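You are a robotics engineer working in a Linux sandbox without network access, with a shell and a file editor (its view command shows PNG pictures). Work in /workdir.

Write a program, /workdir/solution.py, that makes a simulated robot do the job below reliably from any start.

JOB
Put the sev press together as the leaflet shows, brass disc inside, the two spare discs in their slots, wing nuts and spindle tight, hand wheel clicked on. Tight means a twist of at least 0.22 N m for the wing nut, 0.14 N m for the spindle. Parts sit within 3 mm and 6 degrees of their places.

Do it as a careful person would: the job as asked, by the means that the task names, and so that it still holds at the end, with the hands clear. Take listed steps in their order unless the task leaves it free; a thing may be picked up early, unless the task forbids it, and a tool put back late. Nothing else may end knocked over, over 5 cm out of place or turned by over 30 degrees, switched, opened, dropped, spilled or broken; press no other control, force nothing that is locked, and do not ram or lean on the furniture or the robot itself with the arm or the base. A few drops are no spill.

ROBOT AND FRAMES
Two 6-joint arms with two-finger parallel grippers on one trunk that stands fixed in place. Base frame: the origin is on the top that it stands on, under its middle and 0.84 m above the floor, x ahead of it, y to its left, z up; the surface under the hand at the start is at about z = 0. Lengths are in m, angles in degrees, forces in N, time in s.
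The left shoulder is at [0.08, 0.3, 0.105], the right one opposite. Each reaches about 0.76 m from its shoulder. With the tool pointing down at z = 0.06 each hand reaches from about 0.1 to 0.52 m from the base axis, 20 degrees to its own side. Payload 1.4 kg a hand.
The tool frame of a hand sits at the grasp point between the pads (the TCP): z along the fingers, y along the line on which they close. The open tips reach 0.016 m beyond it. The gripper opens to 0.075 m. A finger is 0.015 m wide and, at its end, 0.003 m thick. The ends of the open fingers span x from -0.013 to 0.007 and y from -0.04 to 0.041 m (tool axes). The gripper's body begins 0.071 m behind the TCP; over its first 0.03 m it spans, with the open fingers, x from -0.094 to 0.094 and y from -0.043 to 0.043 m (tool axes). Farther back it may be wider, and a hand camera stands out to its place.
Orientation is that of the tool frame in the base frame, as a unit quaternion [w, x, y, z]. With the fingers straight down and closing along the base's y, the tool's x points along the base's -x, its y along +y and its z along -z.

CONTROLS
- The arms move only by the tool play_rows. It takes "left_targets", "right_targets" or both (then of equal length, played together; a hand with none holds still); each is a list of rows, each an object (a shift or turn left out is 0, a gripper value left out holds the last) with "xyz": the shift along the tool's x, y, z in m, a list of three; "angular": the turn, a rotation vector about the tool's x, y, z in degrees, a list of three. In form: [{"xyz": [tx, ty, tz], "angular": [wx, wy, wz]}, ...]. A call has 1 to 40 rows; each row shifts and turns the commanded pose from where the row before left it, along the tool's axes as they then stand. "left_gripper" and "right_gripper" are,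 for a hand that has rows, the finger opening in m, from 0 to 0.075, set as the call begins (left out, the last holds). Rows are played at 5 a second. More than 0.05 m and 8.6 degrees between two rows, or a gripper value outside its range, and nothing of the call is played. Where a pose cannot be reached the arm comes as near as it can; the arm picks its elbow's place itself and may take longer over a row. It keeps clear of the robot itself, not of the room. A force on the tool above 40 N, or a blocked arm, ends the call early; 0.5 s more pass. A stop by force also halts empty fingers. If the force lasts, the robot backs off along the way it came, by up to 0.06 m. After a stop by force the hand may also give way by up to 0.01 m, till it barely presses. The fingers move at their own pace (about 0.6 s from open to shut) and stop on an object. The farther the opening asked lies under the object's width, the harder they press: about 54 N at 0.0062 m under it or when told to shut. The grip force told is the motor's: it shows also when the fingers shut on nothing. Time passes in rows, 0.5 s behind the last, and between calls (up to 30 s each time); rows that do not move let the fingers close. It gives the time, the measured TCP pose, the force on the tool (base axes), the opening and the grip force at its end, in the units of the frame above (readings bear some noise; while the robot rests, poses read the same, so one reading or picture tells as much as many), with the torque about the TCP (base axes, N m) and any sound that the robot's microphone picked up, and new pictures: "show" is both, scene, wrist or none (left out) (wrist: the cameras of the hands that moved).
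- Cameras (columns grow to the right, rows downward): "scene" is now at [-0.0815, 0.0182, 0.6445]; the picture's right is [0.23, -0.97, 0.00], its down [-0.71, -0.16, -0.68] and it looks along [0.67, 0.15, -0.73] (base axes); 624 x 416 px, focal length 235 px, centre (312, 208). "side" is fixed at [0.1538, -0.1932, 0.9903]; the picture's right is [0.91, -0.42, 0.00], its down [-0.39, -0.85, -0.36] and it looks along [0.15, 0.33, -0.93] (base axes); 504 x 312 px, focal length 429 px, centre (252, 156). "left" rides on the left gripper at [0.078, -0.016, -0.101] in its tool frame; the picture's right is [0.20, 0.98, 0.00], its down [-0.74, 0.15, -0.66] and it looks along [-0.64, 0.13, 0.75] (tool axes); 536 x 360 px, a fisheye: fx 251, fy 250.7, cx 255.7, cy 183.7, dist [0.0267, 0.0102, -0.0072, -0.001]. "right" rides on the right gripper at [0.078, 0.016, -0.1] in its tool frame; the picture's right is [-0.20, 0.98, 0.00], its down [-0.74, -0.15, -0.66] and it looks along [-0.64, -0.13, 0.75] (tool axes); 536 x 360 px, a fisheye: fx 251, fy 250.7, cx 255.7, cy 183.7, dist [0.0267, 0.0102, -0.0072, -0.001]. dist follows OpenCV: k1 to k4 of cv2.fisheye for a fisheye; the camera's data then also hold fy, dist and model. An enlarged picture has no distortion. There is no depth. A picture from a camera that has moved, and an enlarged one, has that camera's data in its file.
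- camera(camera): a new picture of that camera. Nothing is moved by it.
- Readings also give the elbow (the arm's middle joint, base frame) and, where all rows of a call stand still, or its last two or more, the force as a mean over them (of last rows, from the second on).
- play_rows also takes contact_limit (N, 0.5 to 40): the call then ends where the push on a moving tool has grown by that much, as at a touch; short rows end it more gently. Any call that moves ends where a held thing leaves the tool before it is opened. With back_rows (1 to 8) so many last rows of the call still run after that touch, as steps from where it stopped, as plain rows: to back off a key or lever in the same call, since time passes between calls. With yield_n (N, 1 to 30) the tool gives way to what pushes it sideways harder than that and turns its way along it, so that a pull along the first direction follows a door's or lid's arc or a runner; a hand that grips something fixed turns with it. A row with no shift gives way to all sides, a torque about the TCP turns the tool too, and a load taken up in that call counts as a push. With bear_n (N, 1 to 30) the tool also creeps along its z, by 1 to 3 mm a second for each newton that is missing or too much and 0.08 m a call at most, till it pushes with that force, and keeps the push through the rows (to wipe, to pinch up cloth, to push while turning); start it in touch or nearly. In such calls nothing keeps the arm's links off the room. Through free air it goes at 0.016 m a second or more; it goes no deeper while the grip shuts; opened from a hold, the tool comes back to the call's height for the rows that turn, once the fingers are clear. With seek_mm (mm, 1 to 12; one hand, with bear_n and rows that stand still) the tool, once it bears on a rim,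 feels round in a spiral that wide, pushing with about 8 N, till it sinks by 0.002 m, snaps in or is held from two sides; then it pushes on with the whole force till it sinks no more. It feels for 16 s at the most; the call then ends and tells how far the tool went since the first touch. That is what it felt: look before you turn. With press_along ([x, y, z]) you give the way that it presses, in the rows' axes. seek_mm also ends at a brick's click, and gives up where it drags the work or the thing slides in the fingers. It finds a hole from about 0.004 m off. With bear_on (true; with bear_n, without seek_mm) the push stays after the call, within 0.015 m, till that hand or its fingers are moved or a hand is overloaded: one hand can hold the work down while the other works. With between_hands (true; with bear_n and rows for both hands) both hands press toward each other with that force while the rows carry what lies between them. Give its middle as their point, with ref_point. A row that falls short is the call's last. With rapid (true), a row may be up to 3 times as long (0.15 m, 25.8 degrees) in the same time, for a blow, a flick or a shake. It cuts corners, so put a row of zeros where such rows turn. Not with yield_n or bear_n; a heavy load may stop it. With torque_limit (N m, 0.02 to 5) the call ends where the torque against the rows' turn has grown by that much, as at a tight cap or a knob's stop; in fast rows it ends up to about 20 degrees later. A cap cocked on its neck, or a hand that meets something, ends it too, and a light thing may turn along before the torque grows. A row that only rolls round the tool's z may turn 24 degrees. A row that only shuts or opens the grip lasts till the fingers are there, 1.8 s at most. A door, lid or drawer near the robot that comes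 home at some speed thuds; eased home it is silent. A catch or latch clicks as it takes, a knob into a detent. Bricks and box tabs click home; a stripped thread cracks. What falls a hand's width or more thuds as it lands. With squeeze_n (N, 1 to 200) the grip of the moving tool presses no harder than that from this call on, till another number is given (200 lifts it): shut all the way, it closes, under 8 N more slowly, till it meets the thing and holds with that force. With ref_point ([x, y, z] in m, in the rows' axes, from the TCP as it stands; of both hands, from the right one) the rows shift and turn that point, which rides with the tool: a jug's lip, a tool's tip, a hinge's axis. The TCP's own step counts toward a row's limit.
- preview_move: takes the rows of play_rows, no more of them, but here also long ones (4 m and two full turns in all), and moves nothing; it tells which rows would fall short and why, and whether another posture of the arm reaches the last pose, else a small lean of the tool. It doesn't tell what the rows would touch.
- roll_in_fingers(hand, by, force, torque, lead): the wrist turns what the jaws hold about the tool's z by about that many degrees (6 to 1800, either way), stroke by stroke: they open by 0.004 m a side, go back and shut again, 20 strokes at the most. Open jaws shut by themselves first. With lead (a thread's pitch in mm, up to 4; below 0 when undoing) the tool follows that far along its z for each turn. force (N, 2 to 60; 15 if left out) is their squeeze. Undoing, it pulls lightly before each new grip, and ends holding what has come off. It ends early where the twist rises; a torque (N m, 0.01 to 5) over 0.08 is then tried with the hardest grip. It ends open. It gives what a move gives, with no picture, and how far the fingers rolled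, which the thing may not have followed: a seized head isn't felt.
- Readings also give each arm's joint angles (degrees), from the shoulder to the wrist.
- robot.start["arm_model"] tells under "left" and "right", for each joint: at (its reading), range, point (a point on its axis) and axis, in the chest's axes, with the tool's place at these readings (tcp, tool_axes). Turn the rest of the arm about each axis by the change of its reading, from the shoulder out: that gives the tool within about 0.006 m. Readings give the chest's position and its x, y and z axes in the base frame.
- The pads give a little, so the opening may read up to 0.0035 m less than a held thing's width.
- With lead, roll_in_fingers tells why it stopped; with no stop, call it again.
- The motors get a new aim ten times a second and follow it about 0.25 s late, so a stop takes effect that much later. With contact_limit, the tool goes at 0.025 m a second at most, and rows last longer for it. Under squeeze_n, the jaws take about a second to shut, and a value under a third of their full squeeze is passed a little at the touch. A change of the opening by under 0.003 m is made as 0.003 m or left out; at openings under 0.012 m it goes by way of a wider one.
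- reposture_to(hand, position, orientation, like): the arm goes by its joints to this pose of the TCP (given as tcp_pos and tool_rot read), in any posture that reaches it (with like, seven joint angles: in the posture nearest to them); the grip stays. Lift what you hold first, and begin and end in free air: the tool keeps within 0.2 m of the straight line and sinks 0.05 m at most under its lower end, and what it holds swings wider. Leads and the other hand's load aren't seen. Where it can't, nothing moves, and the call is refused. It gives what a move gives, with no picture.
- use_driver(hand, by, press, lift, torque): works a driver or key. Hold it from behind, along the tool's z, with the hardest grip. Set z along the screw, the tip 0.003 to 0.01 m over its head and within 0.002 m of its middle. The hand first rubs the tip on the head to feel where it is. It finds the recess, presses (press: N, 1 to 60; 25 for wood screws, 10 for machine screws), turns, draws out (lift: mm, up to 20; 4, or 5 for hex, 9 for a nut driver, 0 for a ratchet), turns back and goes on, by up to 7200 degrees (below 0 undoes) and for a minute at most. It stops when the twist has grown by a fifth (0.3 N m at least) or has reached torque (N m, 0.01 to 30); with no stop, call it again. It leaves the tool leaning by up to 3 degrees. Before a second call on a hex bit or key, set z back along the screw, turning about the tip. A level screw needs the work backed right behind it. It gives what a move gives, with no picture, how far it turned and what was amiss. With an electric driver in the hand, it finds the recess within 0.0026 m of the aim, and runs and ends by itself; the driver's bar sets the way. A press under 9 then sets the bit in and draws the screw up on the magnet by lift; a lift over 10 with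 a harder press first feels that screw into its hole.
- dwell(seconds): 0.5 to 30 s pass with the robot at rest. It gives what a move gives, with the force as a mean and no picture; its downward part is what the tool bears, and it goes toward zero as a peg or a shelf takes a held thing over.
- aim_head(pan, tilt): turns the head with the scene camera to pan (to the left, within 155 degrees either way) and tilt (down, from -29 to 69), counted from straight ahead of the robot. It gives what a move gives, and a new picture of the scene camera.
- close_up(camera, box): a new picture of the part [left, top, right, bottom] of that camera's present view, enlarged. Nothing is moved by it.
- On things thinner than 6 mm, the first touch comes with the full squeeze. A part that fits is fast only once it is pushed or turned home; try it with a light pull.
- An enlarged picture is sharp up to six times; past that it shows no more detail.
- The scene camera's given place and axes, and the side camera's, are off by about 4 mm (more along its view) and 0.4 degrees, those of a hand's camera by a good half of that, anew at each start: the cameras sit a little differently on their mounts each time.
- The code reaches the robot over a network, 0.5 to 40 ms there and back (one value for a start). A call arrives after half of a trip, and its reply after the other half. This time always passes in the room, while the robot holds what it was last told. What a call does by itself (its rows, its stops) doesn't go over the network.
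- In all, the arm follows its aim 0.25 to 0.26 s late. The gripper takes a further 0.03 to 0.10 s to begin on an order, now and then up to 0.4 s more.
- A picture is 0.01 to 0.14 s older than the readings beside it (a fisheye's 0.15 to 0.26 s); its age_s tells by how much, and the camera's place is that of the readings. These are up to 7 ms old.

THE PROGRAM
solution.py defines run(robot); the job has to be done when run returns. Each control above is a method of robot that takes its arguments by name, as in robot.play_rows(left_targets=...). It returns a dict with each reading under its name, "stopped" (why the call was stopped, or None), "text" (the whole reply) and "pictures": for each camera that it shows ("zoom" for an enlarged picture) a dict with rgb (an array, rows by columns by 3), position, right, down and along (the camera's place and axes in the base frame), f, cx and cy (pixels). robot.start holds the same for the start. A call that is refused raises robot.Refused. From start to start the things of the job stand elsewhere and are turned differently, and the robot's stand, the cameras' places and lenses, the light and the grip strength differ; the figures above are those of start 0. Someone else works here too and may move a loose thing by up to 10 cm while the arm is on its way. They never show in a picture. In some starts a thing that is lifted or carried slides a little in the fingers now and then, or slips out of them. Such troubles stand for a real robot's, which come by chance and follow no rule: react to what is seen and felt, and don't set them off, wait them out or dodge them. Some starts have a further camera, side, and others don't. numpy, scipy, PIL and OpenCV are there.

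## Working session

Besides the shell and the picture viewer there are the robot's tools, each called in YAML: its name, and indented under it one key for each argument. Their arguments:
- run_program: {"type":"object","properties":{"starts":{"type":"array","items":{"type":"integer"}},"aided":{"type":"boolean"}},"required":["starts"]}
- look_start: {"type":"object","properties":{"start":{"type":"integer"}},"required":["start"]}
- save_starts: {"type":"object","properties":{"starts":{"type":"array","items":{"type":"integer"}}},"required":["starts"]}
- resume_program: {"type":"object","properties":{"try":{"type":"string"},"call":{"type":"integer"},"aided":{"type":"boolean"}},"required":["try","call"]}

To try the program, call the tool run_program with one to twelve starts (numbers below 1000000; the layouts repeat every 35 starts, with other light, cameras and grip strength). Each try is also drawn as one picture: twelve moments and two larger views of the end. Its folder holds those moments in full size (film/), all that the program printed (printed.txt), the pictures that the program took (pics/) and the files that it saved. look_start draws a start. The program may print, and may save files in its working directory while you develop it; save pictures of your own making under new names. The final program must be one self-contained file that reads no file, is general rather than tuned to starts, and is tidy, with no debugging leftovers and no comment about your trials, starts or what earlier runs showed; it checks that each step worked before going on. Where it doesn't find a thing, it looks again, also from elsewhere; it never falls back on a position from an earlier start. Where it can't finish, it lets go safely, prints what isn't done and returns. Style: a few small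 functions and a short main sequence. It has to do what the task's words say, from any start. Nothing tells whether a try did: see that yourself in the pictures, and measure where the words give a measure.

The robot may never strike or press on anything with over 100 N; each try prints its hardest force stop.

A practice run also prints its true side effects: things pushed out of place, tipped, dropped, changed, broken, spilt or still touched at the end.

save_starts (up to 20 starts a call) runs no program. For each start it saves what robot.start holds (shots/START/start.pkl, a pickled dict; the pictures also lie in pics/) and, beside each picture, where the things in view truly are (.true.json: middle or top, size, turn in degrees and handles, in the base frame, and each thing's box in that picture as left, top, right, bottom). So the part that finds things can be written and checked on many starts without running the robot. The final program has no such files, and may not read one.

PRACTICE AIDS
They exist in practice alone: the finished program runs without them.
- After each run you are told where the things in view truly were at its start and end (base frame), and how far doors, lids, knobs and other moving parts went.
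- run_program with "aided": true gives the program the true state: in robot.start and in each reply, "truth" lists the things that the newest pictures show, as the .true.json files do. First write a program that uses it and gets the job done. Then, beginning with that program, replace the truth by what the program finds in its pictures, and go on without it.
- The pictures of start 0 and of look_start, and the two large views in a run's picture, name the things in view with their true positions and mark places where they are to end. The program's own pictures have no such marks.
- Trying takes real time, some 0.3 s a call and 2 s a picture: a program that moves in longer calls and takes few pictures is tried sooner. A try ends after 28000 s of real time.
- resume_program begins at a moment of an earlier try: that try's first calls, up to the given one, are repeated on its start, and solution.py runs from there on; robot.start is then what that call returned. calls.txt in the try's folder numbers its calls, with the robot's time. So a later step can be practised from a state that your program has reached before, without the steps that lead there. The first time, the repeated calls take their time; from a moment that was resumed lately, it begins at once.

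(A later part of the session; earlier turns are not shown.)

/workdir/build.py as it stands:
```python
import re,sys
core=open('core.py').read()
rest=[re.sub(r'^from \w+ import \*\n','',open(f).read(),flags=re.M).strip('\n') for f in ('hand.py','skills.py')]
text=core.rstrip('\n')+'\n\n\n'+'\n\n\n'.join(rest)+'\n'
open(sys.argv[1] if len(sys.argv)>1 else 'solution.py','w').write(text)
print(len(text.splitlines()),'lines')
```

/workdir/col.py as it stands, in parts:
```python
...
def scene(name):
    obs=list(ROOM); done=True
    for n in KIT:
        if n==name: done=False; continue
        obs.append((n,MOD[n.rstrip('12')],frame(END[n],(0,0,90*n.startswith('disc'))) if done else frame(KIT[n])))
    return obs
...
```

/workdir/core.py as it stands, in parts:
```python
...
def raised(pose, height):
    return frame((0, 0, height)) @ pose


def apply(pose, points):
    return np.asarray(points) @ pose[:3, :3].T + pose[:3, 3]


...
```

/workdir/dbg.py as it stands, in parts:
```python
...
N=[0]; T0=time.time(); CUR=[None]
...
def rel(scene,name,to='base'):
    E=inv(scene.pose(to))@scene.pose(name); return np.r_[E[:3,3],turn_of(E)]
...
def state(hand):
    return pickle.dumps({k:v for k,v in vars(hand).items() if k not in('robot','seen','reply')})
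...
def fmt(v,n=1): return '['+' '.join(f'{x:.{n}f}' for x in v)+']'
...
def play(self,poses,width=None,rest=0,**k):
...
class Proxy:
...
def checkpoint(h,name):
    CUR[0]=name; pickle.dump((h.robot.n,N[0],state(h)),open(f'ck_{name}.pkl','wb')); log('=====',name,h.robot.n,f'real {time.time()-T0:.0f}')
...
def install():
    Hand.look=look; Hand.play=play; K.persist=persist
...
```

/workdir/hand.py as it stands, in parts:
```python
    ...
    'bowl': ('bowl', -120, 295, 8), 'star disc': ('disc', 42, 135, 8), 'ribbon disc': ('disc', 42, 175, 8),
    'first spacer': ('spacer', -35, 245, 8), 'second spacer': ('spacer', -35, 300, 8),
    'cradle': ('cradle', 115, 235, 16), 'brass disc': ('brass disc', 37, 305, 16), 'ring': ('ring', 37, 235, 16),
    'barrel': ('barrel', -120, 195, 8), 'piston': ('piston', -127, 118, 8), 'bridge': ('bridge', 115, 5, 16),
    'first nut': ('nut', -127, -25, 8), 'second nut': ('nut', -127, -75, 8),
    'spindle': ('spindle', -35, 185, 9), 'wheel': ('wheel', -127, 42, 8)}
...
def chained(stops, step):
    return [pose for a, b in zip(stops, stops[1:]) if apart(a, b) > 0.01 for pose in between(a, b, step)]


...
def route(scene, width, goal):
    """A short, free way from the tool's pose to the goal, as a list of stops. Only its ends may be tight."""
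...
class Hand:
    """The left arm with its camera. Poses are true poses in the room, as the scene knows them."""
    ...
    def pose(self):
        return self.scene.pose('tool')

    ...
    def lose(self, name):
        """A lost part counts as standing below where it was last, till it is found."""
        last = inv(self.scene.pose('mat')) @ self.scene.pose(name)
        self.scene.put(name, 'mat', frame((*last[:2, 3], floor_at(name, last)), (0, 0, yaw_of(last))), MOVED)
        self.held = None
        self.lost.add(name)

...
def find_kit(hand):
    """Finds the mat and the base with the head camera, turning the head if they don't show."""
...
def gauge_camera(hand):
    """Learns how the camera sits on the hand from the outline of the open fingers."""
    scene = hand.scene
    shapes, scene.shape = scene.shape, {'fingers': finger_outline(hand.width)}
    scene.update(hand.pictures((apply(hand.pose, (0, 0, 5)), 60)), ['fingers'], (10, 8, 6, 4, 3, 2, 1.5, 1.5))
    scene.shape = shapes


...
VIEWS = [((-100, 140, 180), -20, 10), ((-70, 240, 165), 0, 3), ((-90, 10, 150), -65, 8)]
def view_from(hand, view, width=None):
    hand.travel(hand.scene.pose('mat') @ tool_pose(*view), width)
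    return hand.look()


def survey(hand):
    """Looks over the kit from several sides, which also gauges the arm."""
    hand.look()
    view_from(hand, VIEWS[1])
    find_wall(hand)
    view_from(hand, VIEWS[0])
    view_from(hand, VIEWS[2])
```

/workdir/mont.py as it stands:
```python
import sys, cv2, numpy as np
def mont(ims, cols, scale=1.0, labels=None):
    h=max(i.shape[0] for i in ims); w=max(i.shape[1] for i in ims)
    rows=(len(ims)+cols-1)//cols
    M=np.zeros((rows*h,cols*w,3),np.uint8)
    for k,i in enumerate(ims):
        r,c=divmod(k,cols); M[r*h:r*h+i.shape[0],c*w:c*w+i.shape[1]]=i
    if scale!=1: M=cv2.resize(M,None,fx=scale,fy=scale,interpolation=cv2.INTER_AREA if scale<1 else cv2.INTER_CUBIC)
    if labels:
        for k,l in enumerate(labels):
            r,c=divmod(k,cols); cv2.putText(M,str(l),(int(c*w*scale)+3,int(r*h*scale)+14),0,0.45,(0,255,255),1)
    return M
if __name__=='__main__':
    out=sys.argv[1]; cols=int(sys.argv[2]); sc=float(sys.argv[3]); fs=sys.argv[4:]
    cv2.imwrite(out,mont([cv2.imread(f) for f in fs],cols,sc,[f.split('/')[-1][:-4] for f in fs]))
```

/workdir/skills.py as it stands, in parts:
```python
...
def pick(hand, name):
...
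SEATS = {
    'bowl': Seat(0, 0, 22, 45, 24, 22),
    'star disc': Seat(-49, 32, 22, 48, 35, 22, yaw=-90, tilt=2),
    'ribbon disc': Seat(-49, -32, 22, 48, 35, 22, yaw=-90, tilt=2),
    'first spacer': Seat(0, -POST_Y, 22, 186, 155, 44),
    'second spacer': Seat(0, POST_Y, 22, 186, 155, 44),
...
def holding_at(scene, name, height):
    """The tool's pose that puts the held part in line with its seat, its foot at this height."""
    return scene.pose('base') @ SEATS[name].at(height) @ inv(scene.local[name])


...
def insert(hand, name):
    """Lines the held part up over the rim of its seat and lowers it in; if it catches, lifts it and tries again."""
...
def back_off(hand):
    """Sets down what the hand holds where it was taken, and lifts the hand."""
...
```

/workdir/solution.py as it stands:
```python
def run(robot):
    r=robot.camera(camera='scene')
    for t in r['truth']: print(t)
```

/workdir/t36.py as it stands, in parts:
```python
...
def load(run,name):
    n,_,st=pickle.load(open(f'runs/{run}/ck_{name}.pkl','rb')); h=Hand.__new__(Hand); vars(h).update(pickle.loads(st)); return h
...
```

resume_program:
  try: "030_start27"
  call: 451
  aided: true

```text
start 27: the program ran to its end; ended at 401 s after 1 calls; force stops 0; side effects: none; picture: runs/031_start27/film.png
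truly, at the start (base frame, m): press base middle [0.366, 0.081, 0.092], turned -90.0 degrees; catch bowl middle [0.253, 0.376, 0.021], turned -90.0 degrees; black spacer middle [0.338, 0.381, 0.033], turned -90.0 degrees; black spacer middle [0.338, 0.326, 0.033], turned -90.0 degrees; disc cradle middle [0.488, 0.317, 0.026], turned -90.0 degrees; brass sev disc middle [0.41, 0.387, 0.018], turned -90.0 degrees; steel star disc middle [0.416, 0.217, 0.033], turned -180.0 degrees; copper ribbon disc middle [0.416, 0.257, 0.033], turned -180.0 degrees; red sealing ring middle [0.41, 0.317, 0.018], turned -90.0 degrees; brass barrel middle [0.254, 0.276, 0.043], turned -90.0 degrees; piston middle [0.247, 0.199, 0.035], turned -90.0 degrees; top bridge middle [0.489, 0.087, 0.025], turned -90.0 degrees; wing nut middle [0.247, 0.056, 0.018], turned 0.0 degrees; wing nut middle [0.248, 0.006, 0.018], turned 0.0 degrees; spindle middle [0.339, 0.266, 0.039], turned -90.0 degrees; black hand wheel middle [0.247, 0.123, 0.02], turned -90.0 degrees
truly, at the end (base frame, m): press base middle [0.367, 0.081, 0.092], turned -90.0 degrees; catch bowl middle [0.374, 0.082, 0.035], turned 130.0 degrees; black spacer middle [0.375, 0.143, 0.047], turned -131.0 degrees; black spacer middle [0.375, 0.019, 0.047], turned -120.0 degrees; disc cradle middle [0.375, 0.082, 0.081], turned -90.0 degrees; brass sev disc middle [0.375, 0.081, 0.079], turned 100.0 degrees; steel star disc middle [0.326, 0.115, 0.048], turned -90.0 degrees; copper ribbon disc middle [0.326, 0.047, 0.048], turned 90.0 degrees; red sealing ring middle [0.376, 0.082, 0.083], turned 178.0 degrees; brass barrel middle [0.374, 0.082, 0.119], turned -128.0 degrees; piston middle [0.377, 0.082, 0.109], turned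 -129.0 degrees; top bridge middle [0.489, 0.087, 0.025], turned -90.0 degrees; wing nut middle [0.248, 0.056, 0.018], turned 0.0 degrees; wing nut middle [0.248, 0.006, 0.018], turned 0.0 degrees; spindle middle [0.339, 0.266, 0.039], turned -90.0 degrees; black hand wheel middle [0.247, 0.123, 0.02], turned -90.0 degrees
{'name': 'press base', 'centre': [0.367, 0.081, 0.092], 'size': [0.17, 0.115, 0.169], 'yaw': -90.0, 'tilt': 0, 'foot_top_z': [0.008, 0.177]}
{'name': 'catch bowl', 'centre': [0.374, 0.082, 0.035], 'size': [0.072, 0.07, 0.027], 'yaw': 130.0, 'tilt': 0, 'foot_top_z': [0.022, 0.049]}
{'name': 'black spacer', 'centre': [0.375, 0.143, 0.047], 'size': [0.02, 0.019, 0.05], 'yaw': -131.0, 'tilt': 0, 'foot_top_z': [0.022, 0.072]}
{'name': 'black spacer', 'centre': [0.375, 0.019, 0.047], 'size': [0.02, 0.019, 0.05], 'yaw': -120.0, 'tilt': 0, 'foot_top_z': [0.022, 0.072]}
{'name': 'disc cradle', 'centre': [0.375, 0.082, 0.081], 'size': [0.152, 0.06, 0.019], 'yaw': -90.0, 'tilt': 0, 'foot_top_z': [0.072, 0.091]}
{'name': 'brass sev disc', 'centre': [0.375, 0.081, 0.079], 'size': [0.051, 0.051, 0.003], 'yaw': 100.0, 'tilt': 0, 'foot_top_z': [0.078, 0.081]}
{'name': 'steel star disc', 'centre': [0.326, 0.115, 0.048], 'size': [0.051, 0.051, 0.003], 'yaw': -90.0, 'tilt': 90, 'foot_top_z': [0.02, 0.075]}
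{'name': 'copper ribbon disc', 'centre': [0.326, 0.047, 0.048], 'size': [0.051, 0.051, 0.003], 'yaw': 90.0, 'tilt': 90, 'foot_top_z': [0.019, 0.076]}
{'name': 'red sealing ring', 'centre': [0.376, 0.082, 0.083], 'size': [0.051, 0.051, 0.004], 'yaw': 178.0, 'tilt': 0, 'foot_top_z': [0.081, 0.085]}
{'name': 'brass barrel', 'centre': [0.374, 0.082, 0.119], 'size': [0.051, 0.051, 0.069], 'yaw': -128.0, 'tilt': 0, 'foot_top_z': [0.085, 0.154]}
{'name': 'piston', 'centre': [0.377, 0.082, 0.109], 'size': [0.042, 0.042, 0.054], 'yaw': -129.0, 'tilt': 5, 'foot_top_z': [0.08, 0.138]}
{'name': 'top bridge', 'centre': [0.489, 0.087, 0.025], 'size': [0.152, 0.052, 0.018], 'yaw': -90.0, 'tilt': 0, 'foot_top_z': [0.016, 0.034]}
{'name': 'wing nut', 'centre': [0.248, 0.056, 0.018], 'size': [0.035, 0.015, 0.021], 'yaw': 0.0, 'tilt': 0, 'foot_top_z': [0.008, 0.029]}
{'name': 'wing nut', 'centre': [0.248, 0.006, 0.018], 'size': [0.035, 0.015, 0.021], 'yaw': 0.0, 'tilt': 0, 'foot_top_z': [0.008, 0.029]}
{'name': 'spindle', 'centre': [0.339, 0.266, 0.039], 'size': [0.028, 0.028, 0.061], 'yaw': -90.0, 'tilt': 0, 'foot_top_z': [0.009, 0.07]}
{'name': 'black hand wheel', 'centre': [0.247, 0.123, 0.02], 'size': [0.045, 0.045, 0.023], 'yaw': -90.0, 'tilt': 0, 'foot_top_z': [0.008, 0.031]}
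```

```bash
cd /workdir && cat off.py t12.py t23.py && python - <<'EOF'
import json
for t in json.load(open('/workdir/shots/0/pics/000_scene.true.json'))['things']: print(t)
EOF
```

```text
# offline: redo a look, back-project pixels
import pickle,glob,sys
from hand import *
import hand as H
np.set_printoptions(precision=2,suppress=True,linewidth=200)
def redo(run,k,update=True,fix=None):
    d=pickle.load(open(sorted(glob.glob(f'runs/{run}*/ov/{int(k):03d}.pkl'),key=len)[0],'rb'))
    h=Hand.__new__(Hand); h.held=None; vars(h).update(pickle.loads(d['before']))
    S=h.scene
    if isinstance(h.held,tuple):
        import skills; h.held=h.held[0]; h.grip=skills.grip_of(h.held)
    S.shape['base']=SHAPES['base']
    for n in HOLDERS:
        if n in S.shape: S.shape[n]=SHAPES[HOLDERS[n][0]]
    pics=[Picture(p) for p in d['pics']]
    h.pictures=lambda *a: pics; h.seen=pics
    if fix: fix(h)
    if update: Hand.look(h,**d['kw'])
    return h,pics
def ray(h,pic,uv,to='base'):
    C=inv(h.scene.pose(to))@h.scene.pose('camera'); d=pic.data
    v=np.array([(uv[0]-d['cx'])/d['f'],(uv[1]-d['cy'])/d['f'],1]); return C[:3,3],C[:3,:3]@v
def at_z(h,pic,uv,z,to='base'):
    o,v=ray(h,pic,uv,to); return o+v*(z-o[2])/v[2]
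def over(h,pic,uv,xy,to='base'):
    o,v=ray(h,pic,uv,to); t=((np.array(xy)-o[:2])@v[:2])/(v[:2]@v[:2]); return o+v*t
import pickle,sys,cv2,numpy as np
from mont import mont
ims=[]
for a in sys.argv[2:]:
    run,k,i=a.split(':')
    import glob
    d=pickle.load(open(sorted(glob.glob(f'runs/{run}*/ov/{int(k):03d}.pkl'),key=len)[0],'rb'))
    im=d['pics'][int(i)]['rgb'][...,::-1].copy()
    im=cv2.convertScaleAbs(im,alpha=max(1,110/im.mean()))
    ims.append(cv2.resize(im,None,fx=float(sys.argv[1]),fy=float(sys.argv[1]),interpolation=cv2.INTER_CUBIC))
cv2.imwrite('tmp/a.png',mont(ims,min(len(ims),2)))
# overlay at high magnification: python t23.py run:look:idx[:x0,y0,size] ...
from off import *
import dbg; Hand.look=dbg._look
ims=[]
for a in sys.argv[1:]:
    run,k,i,*box=a.split(':'); h,p=redo(run,k); pic=p[int(i)]; S=h.scene
    x0,y0,w=map(int,box[0].split(',')) if box else (0,0,pic.size.max())
    f=600/w; im=pic.data['rgb'][y0:y0+w,x0:x0+w,::-1].copy(); im=cv2.convertScaleAbs(im,alpha=max(1,110/im.mean())); im=cv2.resize(im,None,fx=f,fy=f,interpolation=cv2.INTER_CUBIC)
    view=inv(S.pose('camera'))
    for n,(P,_) in S.visible_edges(pic,[n for n in S.shape if n!='fingers'],5).items():
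        for u,v in ((pic.project(apply(view@S.pose(n),P))-(x0,y0))*f-.5).round().astype(int):
            if u>=0 and v>=0: im[v:v+2,u:u+2]=(0,255,0)
    ims.append(im)
cv2.imwrite('tmp/a.png',dbg.mont(ims,2))
{'name': 'press base', 'centre': [0.369, 0.083, 0.092], 'size': [0.17, 0.115, 0.169], 'yaw': -90.0, 'tilt': 0, 'foot_top_z': [0.008, 0.177], 'box': [296, 197, 354, 259]}
{'name': 'catch bowl', 'centre': [0.256, 0.377, 0.021], 'size': [0.072, 0.07, 0.027], 'yaw': -90.0, 'tilt': 0, 'foot_top_z': [0.008, 0.035], 'box': [222, 236, 236, 259]}
{'name': 'black spacer', 'centre': [0.341, 0.382, 0.033], 'size': [0.02, 0.019, 0.05], 'yaw': -90.0, 'tilt': 0, 'foot_top_z': [0.008, 0.058], 'box': [230, 218, 240, 232]}
{'name': 'black spacer', 'centre': [0.341, 0.327, 0.033], 'size': [0.02, 0.019, 0.05], 'yaw': -90.0, 'tilt': 0, 'foot_top_z': [0.008, 0.058], 'box': [246, 220, 255, 235]}
{'name': 'disc cradle', 'centre': [0.491, 0.318, 0.026], 'size': [0.152, 0.06, 0.019], 'yaw': -90.0, 'tilt': 0, 'foot_top_z': [0.016, 0.035], 'box': [251, 191, 290, 206]}
{'name': 'brass sev disc', 'centre': [0.413, 0.388, 0.018], 'size': [0.051, 0.051, 0.003], 'yaw': -90.0, 'tilt': 0, 'foot_top_z': [0.016, 0.019], 'box': [236, 206, 251, 218]}
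{'name': 'steel star disc', 'centre': [0.418, 0.218, 0.033], 'size': [0.051, 0.051, 0.003], 'yaw': -180.0, 'tilt': 90, 'foot_top_z': [0.006, 0.061], 'box': [287, 208, 292, 223]}
{'name': 'copper ribbon disc', 'centre': [0.418, 0.258, 0.033], 'size': [0.051, 0.051, 0.003], 'yaw': -180.0, 'tilt': 90, 'foot_top_z': [0.006, 0.061], 'box': [275, 207, 281, 221]}
{'name': 'red sealing ring', 'centre': [0.413, 0.318, 0.018], 'size': [0.051, 0.051, 0.004], 'yaw': -90.0, 'tilt': 0, 'foot_top_z': [0.016, 0.02], 'box': [255, 209, 269, 221]}
{'name': 'brass barrel', 'centre': [0.256, 0.277, 0.043], 'size': [0.051, 0.051, 0.069], 'yaw': -90.0, 'tilt': 0, 'foot_top_z': [0.008, 0.077], 'box': [243, 237, 265, 264]}
{'name': 'piston', 'centre': [0.249, 0.2, 0.035], 'size': [0.042, 0.042, 0.054], 'yaw': -90.0, 'tilt': 0, 'foot_top_z': [0.008, 0.062], 'box': [272, 252, 286, 270]}
{'name': 'top bridge', 'centre': [0.492, 0.088, 0.025], 'size': [0.152, 0.052, 0.018], 'yaw': -90.0, 'tilt': 0, 'foot_top_z': [0.016, 0.034], 'box': [309, 203, 352, 216]}
{'name': 'wing nut', 'centre': [0.25, 0.057, 0.018], 'size': [0.035, 0.015, 0.021], 'yaw': 0.0, 'tilt': 0, 'foot_top_z': [0.008, 0.029], 'box': [324, 265, 329, 277]}
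{'name': 'wing nut', 'centre': [0.25, 0.007, 0.018], 'size': [0.035, 0.015, 0.021], 'yaw': 0.0, 'tilt': 0, 'foot_top_z': [0.008, 0.029], 'box': [341, 268, 346, 280]}
{'name': 'spindle', 'centre': [0.341, 0.267, 0.039], 'size': [0.028, 0.028, 0.061], 'yaw': -90.0, 'tilt': 0, 'foot_top_z': [0.009, 0.07], 'box': [262, 223, 272, 233]}
{'name': 'black hand wheel', 'centre': [0.25, 0.124, 0.02], 'size': [0.045, 0.045, 0.023], 'yaw': -90.0, 'tilt': 0, 'foot_top_z': [0.008, 0.031], 'box': [296, 258, 312, 274]}
```

```bash
cd /workdir && grep -n "view_from" runs/029_start22/looks.txt | head -8; grep -n "view_from" runs/029_start22/looks.txt | tail -12 | cut -c1-60; python t12.py 1.2 029_start22:2:0 029_start22:3:0 029_start22:4:0
```

```text
2:look 2 view_from t=4 d=[ 0.92 -0.71  0.26  0.19  0.19  0.16] barel:88 basse:71 bowwl:87 brasc:83 brige:73 crale:57 firer:74 matat:57 pison:79 rinng:81 secer:85 spile:73 stasc:69 wheel:91
3:look 3 view_from t=6 d=[ 1.79 -1.03 -0.38 -0.13  0.31 -0.31] barel:76 basse:66 bowwl:73 brasc:78 brige:65 crale:59 firut:70 firer:81 matat:80 pison:65 ribsc:59 rinng:82 secut:77 secer:79 spile:73 stasc:53 wheel:82
4:look 4 view_from t=8 d=[ 1.04 -0.23  0.3  -0.06  0.33 -0.24] basse:71 brige:82 crale:79 firut:78 matat:98 ribsc:72 secut:69 spile:77 stasc:74 wheel:91
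5:look 5 view_from t=10 d=[ 0.37 -0.53 -0.57  0.04 -0.06  0.28] barel:77 basse:65 bowwl:77 brasc:79 brige:62 crale:56 firut:74 firer:82 matat:82 pison:71 ribsc:62 rinng:84 secut:79 secer:81 spile:70 stasc:42 wheel:77
12:look 12 view_from t=46 d=[ 0.71 -0.47 -0.45  0.01  0.06  0.24] barel:78 basse:65 bowwl:72 brasc:79 brige:66 crale:56 firut:79 firer:82 matat:76 pison:69 ribsc:61 rinng:83 secut:78 secer:78 spile:72 stasc:43 wheel:85
19:look 19 view_from t=79 d=[ 0.43 -0.3  -0.4  -0.06 -0.06  0.19] barel:75 basse:66 bowwl:76 brasc:78 brige:63 crale:57 firut:76 firer:81 matat:77 pison:70 ribsc:65 rinng:83 secut:76 secer:79 spile:70 stasc:48 wheel:80
26:look 26 view_from t=110 d=[ 0.55  0.05 -0.32 -0.16  0.    0.06] barel:76 basse:63 bowwl:76 brasc:77 brige:56 crale:55 firut:73 firer:80 matat:76 pison:69 ribsc:46 rinng:81 secut:74 secer:78 spile:77 stasc:53 wheel:84
30:look 30 view_from t=126 d=[ 0.88  0.38 -0.26 -0.16  0.04 -0.36] barel:76 basse:64 bowwl:74 brasc:77 brige:59 crale:56 firut:73 firer:10 matat:75 pison:70 ribsc:52 rinng:79 secut:73 secer:80 spile:76 stasc:52 wheel:83
12:look 12 view_from t=46 d=[ 0.71 -0.47 -0.45  0.01  0.06  
19:look 19 view_from t=79 d=[ 0.43 -0.3  -0.4  -0.06 -0.06  
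26:look 26 view_from t=110 d=[ 0.55  0.05 -0.32 -0.16  0.   
30:look 30 view_from t=126 d=[ 0.88  0.38 -0.26 -0.16  0.04 
39:look 39 view_from t=130 d=[-0.09 -0.17 -0.22  0.1  -0.08 
48:look 48 view_from t=135 d=[ 0.09  0.3  -0.08 -0.25  0.17 
57:look 57 view_from t=138 d=[ 0.27 -0.14 -0.21  0.04 -0.02 
66:look 66 view_from t=143 d=[-0.   -0.3  -0.24  0.11 -0.04 
75:look 75 view_from t=148 d=[ 0.37  0.35 -0.16 -0.31  0.12 
84:look 84 view_from t=152 d=[ 0.22 -0.25 -0.19  0.09 -0.14 
93:look 93 view_from t=156 d=[-0.13 -0.06 -0.13  0.12 -0.06 
102:look 102 view_from t=160 d=[ 0.17  0.3  -0.06 -0.28  0.1
```

View /workdir/tmp/a.png

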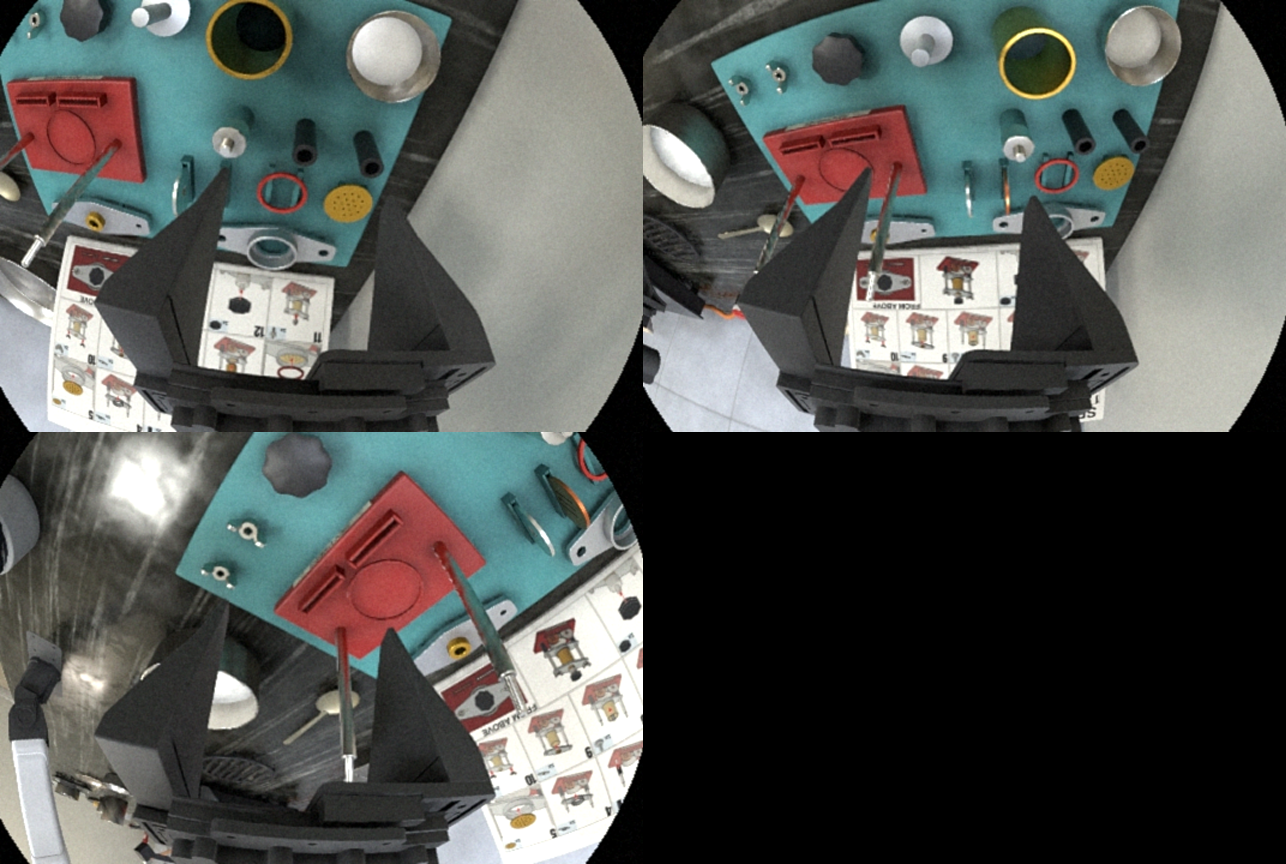

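```bash
cd /workdir && cat > drops.py <<'EOF'
# practice only: let parts go on the way and record how they come to rest
import dbg
from dbg import *
TRUE={'bowl':'catch bowl','star disc':'steel star disc','ribbon disc':'copper ribbon disc','first spacer':'black spacer','second spacer':'black spacer','cradle':'disc cradle','brass disc':'brass sev disc','ring':'red sealing ring','barrel':'brass barrel','piston':'piston','bridge':'top bridge','first nut':'wing nut','second nut':'wing nut','spindle':'spindle','wheel':'black hand wheel'}
def truth(h,name):
    h.robot.camera(camera='scene'); T=h.robot.truth or []
    return [(np.round(apply(inv(h.scene.pose('mat')),np.array(t['centre'])*1000)).tolist(),t['tilt'],t['yaw']) for t in T if t['name']==TRUE[name]]
def go(robot):
    install(); h=Hand(Proxy(robot)); find_kit(h); gauge_camera(h); survey(h); S=h.scene
    seed=int(os.getcwd().split('start')[-1]); R=np.random.default_rng(seed)
    mv=Hand.move
    for name in list(SEATS)[seed%2::2]:
        checkpoint(h,name); low=R.random()<.4
        def move(self,*st,**k):
            if self.held and sys._getframe(1).f_code.co_name=='pick' and low: return mv(self,raised(self.pose,R.uniform(15,45)),step=12)
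            return mv(self,*st,**k)
        Hand.move=move
        try:
            view_from(h,VIEWS[0],20); pick(h,name); Hand.move=mv
            if not low:
                P=chained([h.pose,*route(S,h.width,holding_at(S,name,SEATS[name].clear))],30); k=R.integers(1,len(P)); h.play(P[:k]); P=P[k:k+1]
            else: P=[raised(h.pose,5)]
            at=rel(S,name)[:3]; h.lose(name); h.play(P,width=h.width+14,rest=8); h.move(raised(h.pose,20))
            del S.shape[name]; n0=N[0]+1
            for v in VIEWS[::-1]: view_from(h,v,20); pickle.dump((state(h),h.seen[0].data),open(f'drop_{name}_{VIEWS.index(v)}.pkl','wb'))
            t=truth(h,name); pickle.dump(t,open(f'drop_{name}_t.pkl','wb')); print(name,'from',fmt(at,0),'->',*t)
        except Trouble as e: print(name,'X',e); Hand.move=mv; back_off(h)
EOF
cat > solution.py <<'EOF'
import sys; sys.path.insert(0,'/workdir')
def run(robot):
    import drops; drops.go(robot)
EOF
```

```text
(no output)
```

run_program:
  starts: [0,1,2,3,4,5]
  aided: true

```text
start 0: the program ran to its end; ended at 189 s after 199 calls; force stops 0; side effects: none; picture: runs/032_start0/film.png
truly, at the start (base frame, m): press base middle [0.369, 0.083, 0.092], turned -90.0 degrees; catch bowl middle [0.256, 0.377, 0.021], turned -90.0 degrees; black spacer middle [0.341, 0.382, 0.033], turned -90.0 degrees; black spacer middle [0.341, 0.327, 0.033], turned -90.0 degrees; disc cradle middle [0.491, 0.318, 0.026], turned -90.0 degrees; brass sev disc middle [0.413, 0.388, 0.018], turned -90.0 degrees; steel star disc middle [0.418, 0.218, 0.033], turned -180.0 degrees; copper ribbon disc middle [0.418, 0.258, 0.033], turned -180.0 degrees; red sealing ring middle [0.413, 0.318, 0.018], turned -90.0 degrees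; brass barrel middle [0.256, 0.277, 0.043], turned -90.0 degrees; piston middle [0.249, 0.2, 0.035], turned -90.0 degrees; top bridge middle [0.492, 0.088, 0.025], turned -90.0 degrees; wing nut middle [0.25, 0.057, 0.018], turned 0.0 degrees; wing nut middle [0.25, 0.007, 0.018], turned 0.0 degrees; spindle middle [0.341, 0.267, 0.039], turned -90.0 degrees; black hand wheel middle [0.25, 0.124, 0.02], turned -90.0 degrees
truly, at the end (base frame, m): press base middle [0.369, 0.083, 0.092], turned -90.0 degrees; catch bowl middle [0.303, 0.222, 0.021], turned -157.0 degrees; black spacer middle [0.383, 0.288, 0.018], turned -145.0 degrees; black spacer middle [0.341, 0.327, 0.033], turned -90.0 degrees; disc cradle middle [0.491, 0.318, 0.026], turned -90.0 degrees; brass sev disc middle [0.303, 0.222, 0.014], turned 109.0 degrees; steel star disc middle [0.418, 0.218, 0.033], turned -180.0 degrees; copper ribbon disc middle [0.418, 0.258, 0.034], turned -180.0 degrees; red sealing ring middle [0.413, 0.318, 0.018], turned -90.0 degrees; brass barrel middle [0.249, 0.084, 0.033], turned 76.0 degrees; piston middle [0.238, 0.207, 0.035], turned -46.0 degrees; top bridge middle [0.409, 0.086, 0.034], turned -90.0 degrees; wing nut middle [0.25, 0.055, 0.018], turned -8.0 degrees; wing nut middle [0.352, 0.017, 0.032], turned -8.0 degrees; spindle middle [0.341, 0.268, 0.039], turned -90.0 degrees; black hand wheel middle [0.066, 0.055, 0.023], turned 24.0 degrees
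bowl from [-76 140 109] -> ([-76.0, 140.0, 20.0], 0, -161.0)
ribbon disc from [40 175 19] -> ([42.0, 177.0, 34.0], 90, -180.0)
second spacer from [-25 230 92] -> ([7.0, 207.0, 18.0], 90, -145.0) ([-35.0, 246.0, 33.0], 0, -90.0)
brass disc from [-44 156 169] -> ([-74.0, 137.0, 14.0], 180, 110.0)
barrel from [-71 80 110] -> ([-127.0, 3.0, 32.0], 90, 76.0)
bridge from [32 3 179] -> ([33.0, 5.0, 34.0], 0, -90.0)
second nut from [-22 -65 178] -> ([-126.0, -25.0, 17.0], 0, -8.0) ([-24.0, -63.0, 32.0], 0, -8.0)
wheel X the wheel is not where it was thought to be

start 1: the program ran to its end; ended at 183 s after 195 calls; force stops 0; side effects: none; picture: runs/032_start1/film.png
truly, at the start (base frame, m): press base middle [0.367, 0.169, 0.092], turned -91.0 degrees; catch bowl middle [0.26, 0.466, 0.021], turned -91.0 degrees; black spacer middle [0.345, 0.469, 0.033], turned -91.0 degrees; black spacer middle [0.344, 0.414, 0.033], turned -91.0 degrees; disc cradle middle [0.494, 0.402, 0.026], turned -91.0 degrees; brass sev disc middle [0.417, 0.473, 0.018], turned -91.0 degrees; steel star disc middle [0.419, 0.303, 0.033], turned 179.0 degrees; copper ribbon disc middle [0.42, 0.343, 0.033], turned 179.0 degrees; red sealing ring middle [0.416, 0.403, 0.018], turned -91.0 degrees; brass barrel middle [0.258, 0.366, 0.043], turned -91.0 degrees; piston middle [0.25, 0.289, 0.035], turned -91.0 degrees; top bridge middle [0.49, 0.172, 0.025], turned -91.0 degrees; wing nut middle [0.248, 0.146, 0.018], turned -1.0 degrees; wing nut middle [0.247, 0.096, 0.018], turned -1.0 degrees; spindle middle [0.343, 0.354, 0.039], turned -91.0 degrees; black hand wheel middle [0.249, 0.213, 0.02], turned -91.0 degrees
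truly, at the end (base frame, m): press base middle [0.367, 0.169, 0.092], turned -91.0 degrees; catch bowl middle [0.26, 0.466, 0.021], turned -91.0 degrees; black spacer middle [0.345, 0.469, 0.033], turned -91.0 degrees; black spacer middle [0.324, 0.389, 0.018], turned -37.0 degrees; disc cradle middle [0.489, 0.401, 0.026], turned -90.0 degrees; brass sev disc middle [0.417, 0.473, 0.018], turned -91.0 degrees; steel star disc middle [0.249, 0.246, 0.023], turned -81.0 degrees; copper ribbon disc middle [0.42, 0.343, 0.033], turned 179.0 degrees; red sealing ring middle [0.444, 0.173, 0.039], turned 1.0 degrees; brass barrel middle [0.258, 0.366, 0.043], turned -91.0 degrees; piston middle [0.267, 0.209, 0.037], turned -109.0 degrees; top bridge middle [0.49, 0.172, 0.025], turned -91.0 degrees; wing nut middle [0.248, 0.144, 0.018], turned -1.0 degrees; wing nut middle [0.247, 0.096, 0.018], turned -1.0 degrees; spindle middle [0.336, 0.25, 0.053], turned -91.0 degrees; black hand wheel middle [0.245, 0.211, 0.02], turned -89.0 degrees
star disc from [-68 35 104] -> ([-138.0, 78.0, 23.0], 148, -81.0)
first spacer from [-38 243 48] -> ([-45.0, 302.0, 34.0], 0, -91.0) ([-65.0, 222.0, 19.0], 90, -37.0)
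cradle from [111 233 36] -> ([100.0, 235.0, 27.0], 0, -90.0)
ring from [-24 -2 119] -> ([58.0, 7.0, 40.0], 91, 2.0)
piston from [-64 39 151] -> ([-120.0, 41.0, 38.0], 68, -109.0)
first nut from [-126 -27 45] -> ([-138.0, -25.0, 19.0], 0, -1.0) ([-138.0, -73.0, 19.0], 0, -1.0)
spindle from [-42 84 146] -> ([-51.0, 83.0, 54.0], 0, -91.0)

start 2: the program ran to its end; ended at 189 s after 201 calls; force stops 0; side effects: none; picture: runs/032_start2/film.png
truly, at the start (base frame, m): press base middle [0.354, 0.172, 0.092], turned -84.0 degrees; catch bowl middle [0.211, 0.453, 0.021], turned -84.0 degrees; black spacer middle [0.294, 0.468, 0.033], turned -84.0 degrees; black spacer middle [0.3, 0.413, 0.033], turned -84.0 degrees; disc cradle middle [0.451, 0.419, 0.026], turned -84.0 degrees; brass sev disc middle [0.366, 0.48, 0.018], turned -84.0 degrees; steel star disc middle [0.389, 0.312, 0.033], turned -174.0 degrees; copper ribbon disc middle [0.385, 0.352, 0.033], turned -174.0 degrees; red sealing ring middle [0.373, 0.411, 0.018], turned -84.0 degrees; brass barrel middle [0.221, 0.354, 0.043], turned -84.0 degrees; piston middle [0.223, 0.277, 0.035], turned -84.0 degrees; top bridge middle [0.476, 0.191, 0.025], turned -84.0 degrees; wing nut middle [0.238, 0.135, 0.018], turned 6.0 degrees; wing nut middle [0.244, 0.085, 0.018], turned 6.0 degrees; spindle middle [0.307, 0.353, 0.039], turned -84.0 degrees; black hand wheel middle [0.231, 0.201, 0.02], turned -84.0 degrees
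truly, at the end (base frame, m): press base middle [0.354, 0.172, 0.092], turned -84.0 degrees; catch bowl middle [0.211, 0.455, 0.021], turned -87.0 degrees; black spacer middle [0.3, 0.445, 0.033], turned -88.0 degrees; black spacer middle [0.3, 0.413, 0.033], turned -84.0 degrees; disc cradle middle [0.451, 0.419, 0.026], turned -84.0 degrees; brass sev disc middle [0.357, 0.172, 0.024], turned 91.0 degrees; steel star disc middle [0.389, 0.312, 0.033], turned -174.0 degrees; copper ribbon disc middle [0.296, 0.259, 0.02], turned 56.0 degrees; red sealing ring middle [0.373, 0.411, 0.018], turned -84.0 degrees; brass barrel middle [0.216, 0.352, 0.043], turned -84.0 degrees; piston middle [0.223, 0.277, 0.035], turned -84.0 degrees; top bridge middle [0.471, 0.192, 0.025], turned -84.0 degrees; wing nut middle [0.238, 0.135, 0.018], turned 6.0 degrees; wing nut middle [0.243, 0.087, 0.018], turned 6.0 degrees; spindle middle [0.307, 0.353, 0.039], turned -84.0 degrees; black hand wheel middle [0.228, 0.204, 0.02], turned -85.0 degrees
bowl from [-118 297 31] -> ([-137.0, 297.0, 21.0], 0, -87.0)
ribbon disc from [-36 106 126] -> ([-71.0, 94.0, 20.0], 155, 56.0)
second spacer from [-30 278 65] -> ([-49.0, 278.0, 33.0], 0, -88.0) ([-52.0, 246.0, 33.0], 0, -84.0)
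brass disc from [-14 1 129] -> ([-20.0, 1.0, 25.0], 0, 91.0)
barrel from [-124 194 27] -> ([-142.0, 194.0, 43.0], 0, -84.0)
bridge X it has slipped from the fingers
second nut from [-126 -74 105] -> ([-142.0, -23.0, 19.0], 0, 6.0) ([-141.0, -71.0, 20.0], 0, 6.0)
wheel X it has slipped from the fingers

start 3: the program ran to its end; ended at 162 s after 167 calls; force stops 0; side effects: none; picture: runs/032_start3/film.png
truly, at the start (base frame, m): press base middle [0.35, 0.063, 0.092], turned -89.0 degrees; catch bowl middle [0.231, 0.355, 0.021], turned -89.0 degrees; black spacer middle [0.316, 0.362, 0.033], turned -89.0 degrees; black spacer middle [0.317, 0.307, 0.033], turned -89.0 degrees; disc cradle middle [0.467, 0.301, 0.026], turned -89.0 degrees; brass sev disc middle [0.388, 0.369, 0.018], turned -89.0 degrees; steel star disc middle [0.397, 0.199, 0.033], turned -179.0 degrees; copper ribbon disc middle [0.396, 0.239, 0.033], turned -179.0 degrees; red sealing ring middle [0.389, 0.299, 0.018], turned -89.0 degrees; brass barrel middle [0.233, 0.255, 0.043], turned -89.0 degrees; piston middle [0.228, 0.178, 0.035], turned -89.0 degrees; top bridge middle [0.473, 0.071, 0.025], turned -89.0 degrees; wing nut middle [0.232, 0.035, 0.018], turned 1.0 degrees; wing nut middle [0.233, -0.015, 0.018], turned 1.0 degrees; spindle middle [0.319, 0.247, 0.039], turned -89.0 degrees; black hand wheel middle [0.23, 0.102, 0.02], turned -89.0 degrees
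truly, at the end (base frame, m): press base middle [0.35, 0.063, 0.092], turned -89.0 degrees; catch bowl middle [0.231, 0.355, 0.021], turned -89.0 degrees; black spacer middle [0.316, 0.362, 0.033], turned -89.0 degrees; black spacer middle [0.349, 0.042, 0.034], turned 151.0 degrees; disc cradle middle [0.463, 0.3, 0.026], turned -87.0 degrees; brass sev disc middle [0.388, 0.369, 0.018], turned -89.0 degrees; steel star disc middle [0.397, 0.199, 0.034], turned -178.0 degrees; copper ribbon disc middle [0.396, 0.239, 0.033], turned -179.0 degrees; red sealing ring middle [0.314, 0.192, 0.01], turned -175.0 degrees; brass barrel middle [0.233, 0.255, 0.043], turned -89.0 degrees; piston middle [0.25, 0.157, 0.035], turned -89.0 degrees; top bridge middle [0.473, 0.071, 0.025], turned -89.0 degrees; wing nut middle [0.231, 0.035, 0.018], turned 1.0 degrees; wing nut middle [0.233, -0.015, 0.018], turned 1.0 degrees; spindle middle [0.318, 0.247, 0.039], turned -89.0 degrees; black hand wheel middle [0.23, 0.102, 0.02], turned -89.0 degrees
star disc from [41 134 26] -> ([37.0, 140.0, 34.0], 90, -178.0)
first spacer from [-37 -52 194] -> ([-39.0, 306.0, 34.0], 0, -89.0) ([-17.0, -15.0, 34.0], 95, 151.0)
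cradle from [110 233 37] -> ([105.0, 239.0, 27.0], 0, -87.0)
ring from [-45 138 126] -> ([-47.0, 136.0, 10.0], 0, -175.0)
piston X the piston is not where it was thought to be
first nut from [-127 -25 70] -> ([-135.0, -18.0, 17.0], 0, 1.0) ([-134.0, -68.0, 17.0], 0, 1.0)
spindle from [-36 186 36] -> ([-41.0, 191.0, 40.0], 0, -89.0)

start 4: the program ran to its end; ended at 210 s after 218 calls; force stops 0; side effects: none; picture: runs/032_start4/film.png
truly, at the start (base frame, m): press base middle [0.368, 0.077, 0.092], turned -84.0 degrees; catch bowl middle [0.228, 0.36, 0.021], turned -84.0 degrees; black spacer middle [0.312, 0.373, 0.033], turned -84.0 degrees; black spacer middle [0.317, 0.318, 0.033], turned -84.0 degrees; disc cradle middle [0.467, 0.323, 0.026], turned -84.0 degrees; brass sev disc middle [0.383, 0.385, 0.018], turned -84.0 degrees; steel star disc middle [0.405, 0.216, 0.033], turned -174.0 degrees; copper ribbon disc middle [0.401, 0.256, 0.033], turned -174.0 degrees; red sealing ring middle [0.39, 0.315, 0.018], turned -84.0 degrees; brass barrel middle [0.238, 0.26, 0.043], turned -84.0 degrees; piston middle [0.238, 0.183, 0.035], turned -84.0 degrees; top bridge middle [0.49, 0.094, 0.025], turned -84.0 degrees; wing nut middle [0.252, 0.041, 0.018], turned 6.0 degrees; wing nut middle [0.257, -0.009, 0.018], turned 6.0 degrees; spindle middle [0.323, 0.259, 0.039], turned -84.0 degrees; black hand wheel middle [0.246, 0.107, 0.02], turned -84.0 degrees
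truly, at the end (base frame, m): press base middle [0.368, 0.077, 0.092], turned -84.0 degrees; catch bowl middle [0.296, 0.056, 0.039], turned 98.0 degrees; black spacer middle [0.279, 0.359, 0.018], turned -89.0 degrees; black spacer middle [0.317, 0.318, 0.033], turned -84.0 degrees; disc cradle middle [0.467, 0.323, 0.026], turned -84.0 degrees; brass sev disc middle [0.381, 0.385, 0.018], turned -84.0 degrees; steel star disc middle [0.405, 0.216, 0.033], turned -174.0 degrees; copper ribbon disc middle [0.257, 0.061, 0.013], turned -117.0 degrees; red sealing ring middle [0.39, 0.315, 0.018], turned -84.0 degrees; brass barrel middle [0.231, 0.262, 0.043], turned -84.0 degrees; piston middle [0.238, 0.183, 0.035], turned -84.0 degrees; top bridge middle [0.436, 0.09, 0.027], turned -84.0 degrees; wing nut middle [0.255, 0.022, 0.015], turned 4.0 degrees; wing nut middle [0.329, -0.066, 0.01], turned -51.0 degrees; spindle middle [0.323, 0.259, 0.039], turned -84.0 degrees; black hand wheel middle [0.271, 0.106, 0.022], turned -95.0 degrees
bowl from [-61 -6 90] -> ([-82.0, -10.0, 38.0], 44, 139.0)
ribbon disc from [-81 11 102] -> ([-124.0, 5.0, 25.0], 21, -109.0)
second spacer from [-38 300 38] -> ([-78.0, 288.0, 18.0], 90, -89.0) ([-45.0, 243.0, 33.0], 0, -84.0)
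brass disc from [35 303 52] -> ([26.0, 303.0, 19.0], 0, -84.0)
barrel from [-124 198 45] -> ([-137.0, 197.0, 43.0], 0, -84.0)
bridge from [57 5 139] -> ([49.0, 4.0, 28.0], 24, -84.0)
second nut from [-21 -63 177] -> ([-137.0, -30.0, 20.0], 16, -18.0) ([-74.0, -139.0, 10.0], 0, -51.0)
wheel from [-104 34 80] -> ([-113.0, 38.0, 23.0], 19, -95.0)

start 5: the program ran to its end; ended at 174 s after 183 calls; force stops 0; side effects: none; picture: runs/032_start5/film.png
truly, at the start (base frame, m): press base middle [0.351, 0.071, 0.092], turned -83.0 degrees; catch bowl middle [0.203, 0.349, 0.021], turned -83.0 degrees; black spacer middle [0.287, 0.365, 0.033], turned -83.0 degrees; black spacer middle [0.294, 0.31, 0.033], turned -83.0 degrees; disc cradle middle [0.444, 0.319, 0.026], turned -83.0 degrees; brass sev disc middle [0.358, 0.379, 0.018], turned -83.0 degrees; steel star disc middle [0.384, 0.211, 0.033], turned -173.0 degrees; copper ribbon disc middle [0.379, 0.251, 0.033], turned -173.0 degrees; red sealing ring middle [0.366, 0.31, 0.018], turned -83.0 degrees; brass barrel middle [0.216, 0.25, 0.043], turned -83.0 degrees; piston middle [0.218, 0.173, 0.035], turned -83.0 degrees; top bridge middle [0.473, 0.091, 0.025], turned -83.0 degrees; wing nut middle [0.237, 0.031, 0.018], turned 7.0 degrees; wing nut middle [0.243, -0.019, 0.018], turned 7.0 degrees; spindle middle [0.301, 0.251, 0.039], turned -83.0 degrees; black hand wheel middle [0.228, 0.097, 0.02], turned -83.0 degrees
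truly, at the end (base frame, m): press base middle [0.351, 0.071, 0.092], turned -83.0 degrees; catch bowl middle [0.203, 0.349, 0.021], turned -83.0 degrees; black spacer middle [0.287, 0.365, 0.033], turned -83.0 degrees; black spacer middle [0.235, 0.069, 0.018], turned -110.0 degrees; disc cradle middle [0.44, 0.319, 0.026], turned -83.0 degrees; brass sev disc middle [0.358, 0.379, 0.018], turned -83.0 degrees; steel star disc middle [0.351, 0.216, 0.034], turned 8.0 degrees; copper ribbon disc middle [0.379, 0.251, 0.033], turned -173.0 degrees; red sealing ring middle [0.365, 0.312, 0.018], turned -86.0 degrees; brass barrel middle [0.216, 0.25, 0.043], turned -83.0 degrees; piston middle [0.218, 0.174, 0.035], turned -83.0 degrees; top bridge middle [0.473, 0.091, 0.025], turned -83.0 degrees; wing nut middle [0.229, 0.089, 0.018], turned -35.0 degrees; wing nut middle [0.243, -0.019, 0.018], turned 7.0 degrees; spindle middle [0.319, 0.104, 0.053], turned -86.0 degrees; black hand wheel middle [0.229, 0.119, 0.02], turned -86.0 degrees
star disc from [22 142 56] -> ([1.0, 141.0, 34.0], 90, 8.0)
first spacer from [-32 -19 185] -> ([-42.0, 297.0, 33.0], 0, -83.0) ([-128.0, -42.0, 18.0], 90, -69.0)
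cradle from [111 234 26] -> ([103.0, 229.0, 27.0], 0, -82.0)
ring from [35 236 41] -> ([28.0, 234.0, 19.0], 0, -86.0)
piston from [-126 119 21] -> ([-137.0, 117.0, 35.0], 0, -83.0)
first nut X the fingers have missed the first nut
spindle from [-36 37 180] -> ([-46.0, 34.0, 54.0], 0, -86.0)
```

```bash
cd /workdir && python - <<'EOF'
import cv2,pickle,glob,numpy as np
from mont import mont
L=[(0,'second spacer'),(0,'barrel'),(1,'star disc'),(1,'ring'),(1,'piston'),(2,'ribbon disc'),(3,'first spacer'),(4,'bowl'),(4,'bridge')]
ims=[]
for s,n in L:
    st,d=pickle.load(open(f'runs/032_start{s}/drop_{n}_0.pkl','rb')); im=d['rgb'][:260,:480,::-1]; ims.append(cv2.convertScaleAbs(im,alpha=max(1,100/im.mean())))
cv2.imwrite('tmp/a.png',mont(ims,3,0.95,[f'{s} {n}' for s,n in L]))
EOF
```

```text
(no output)
```

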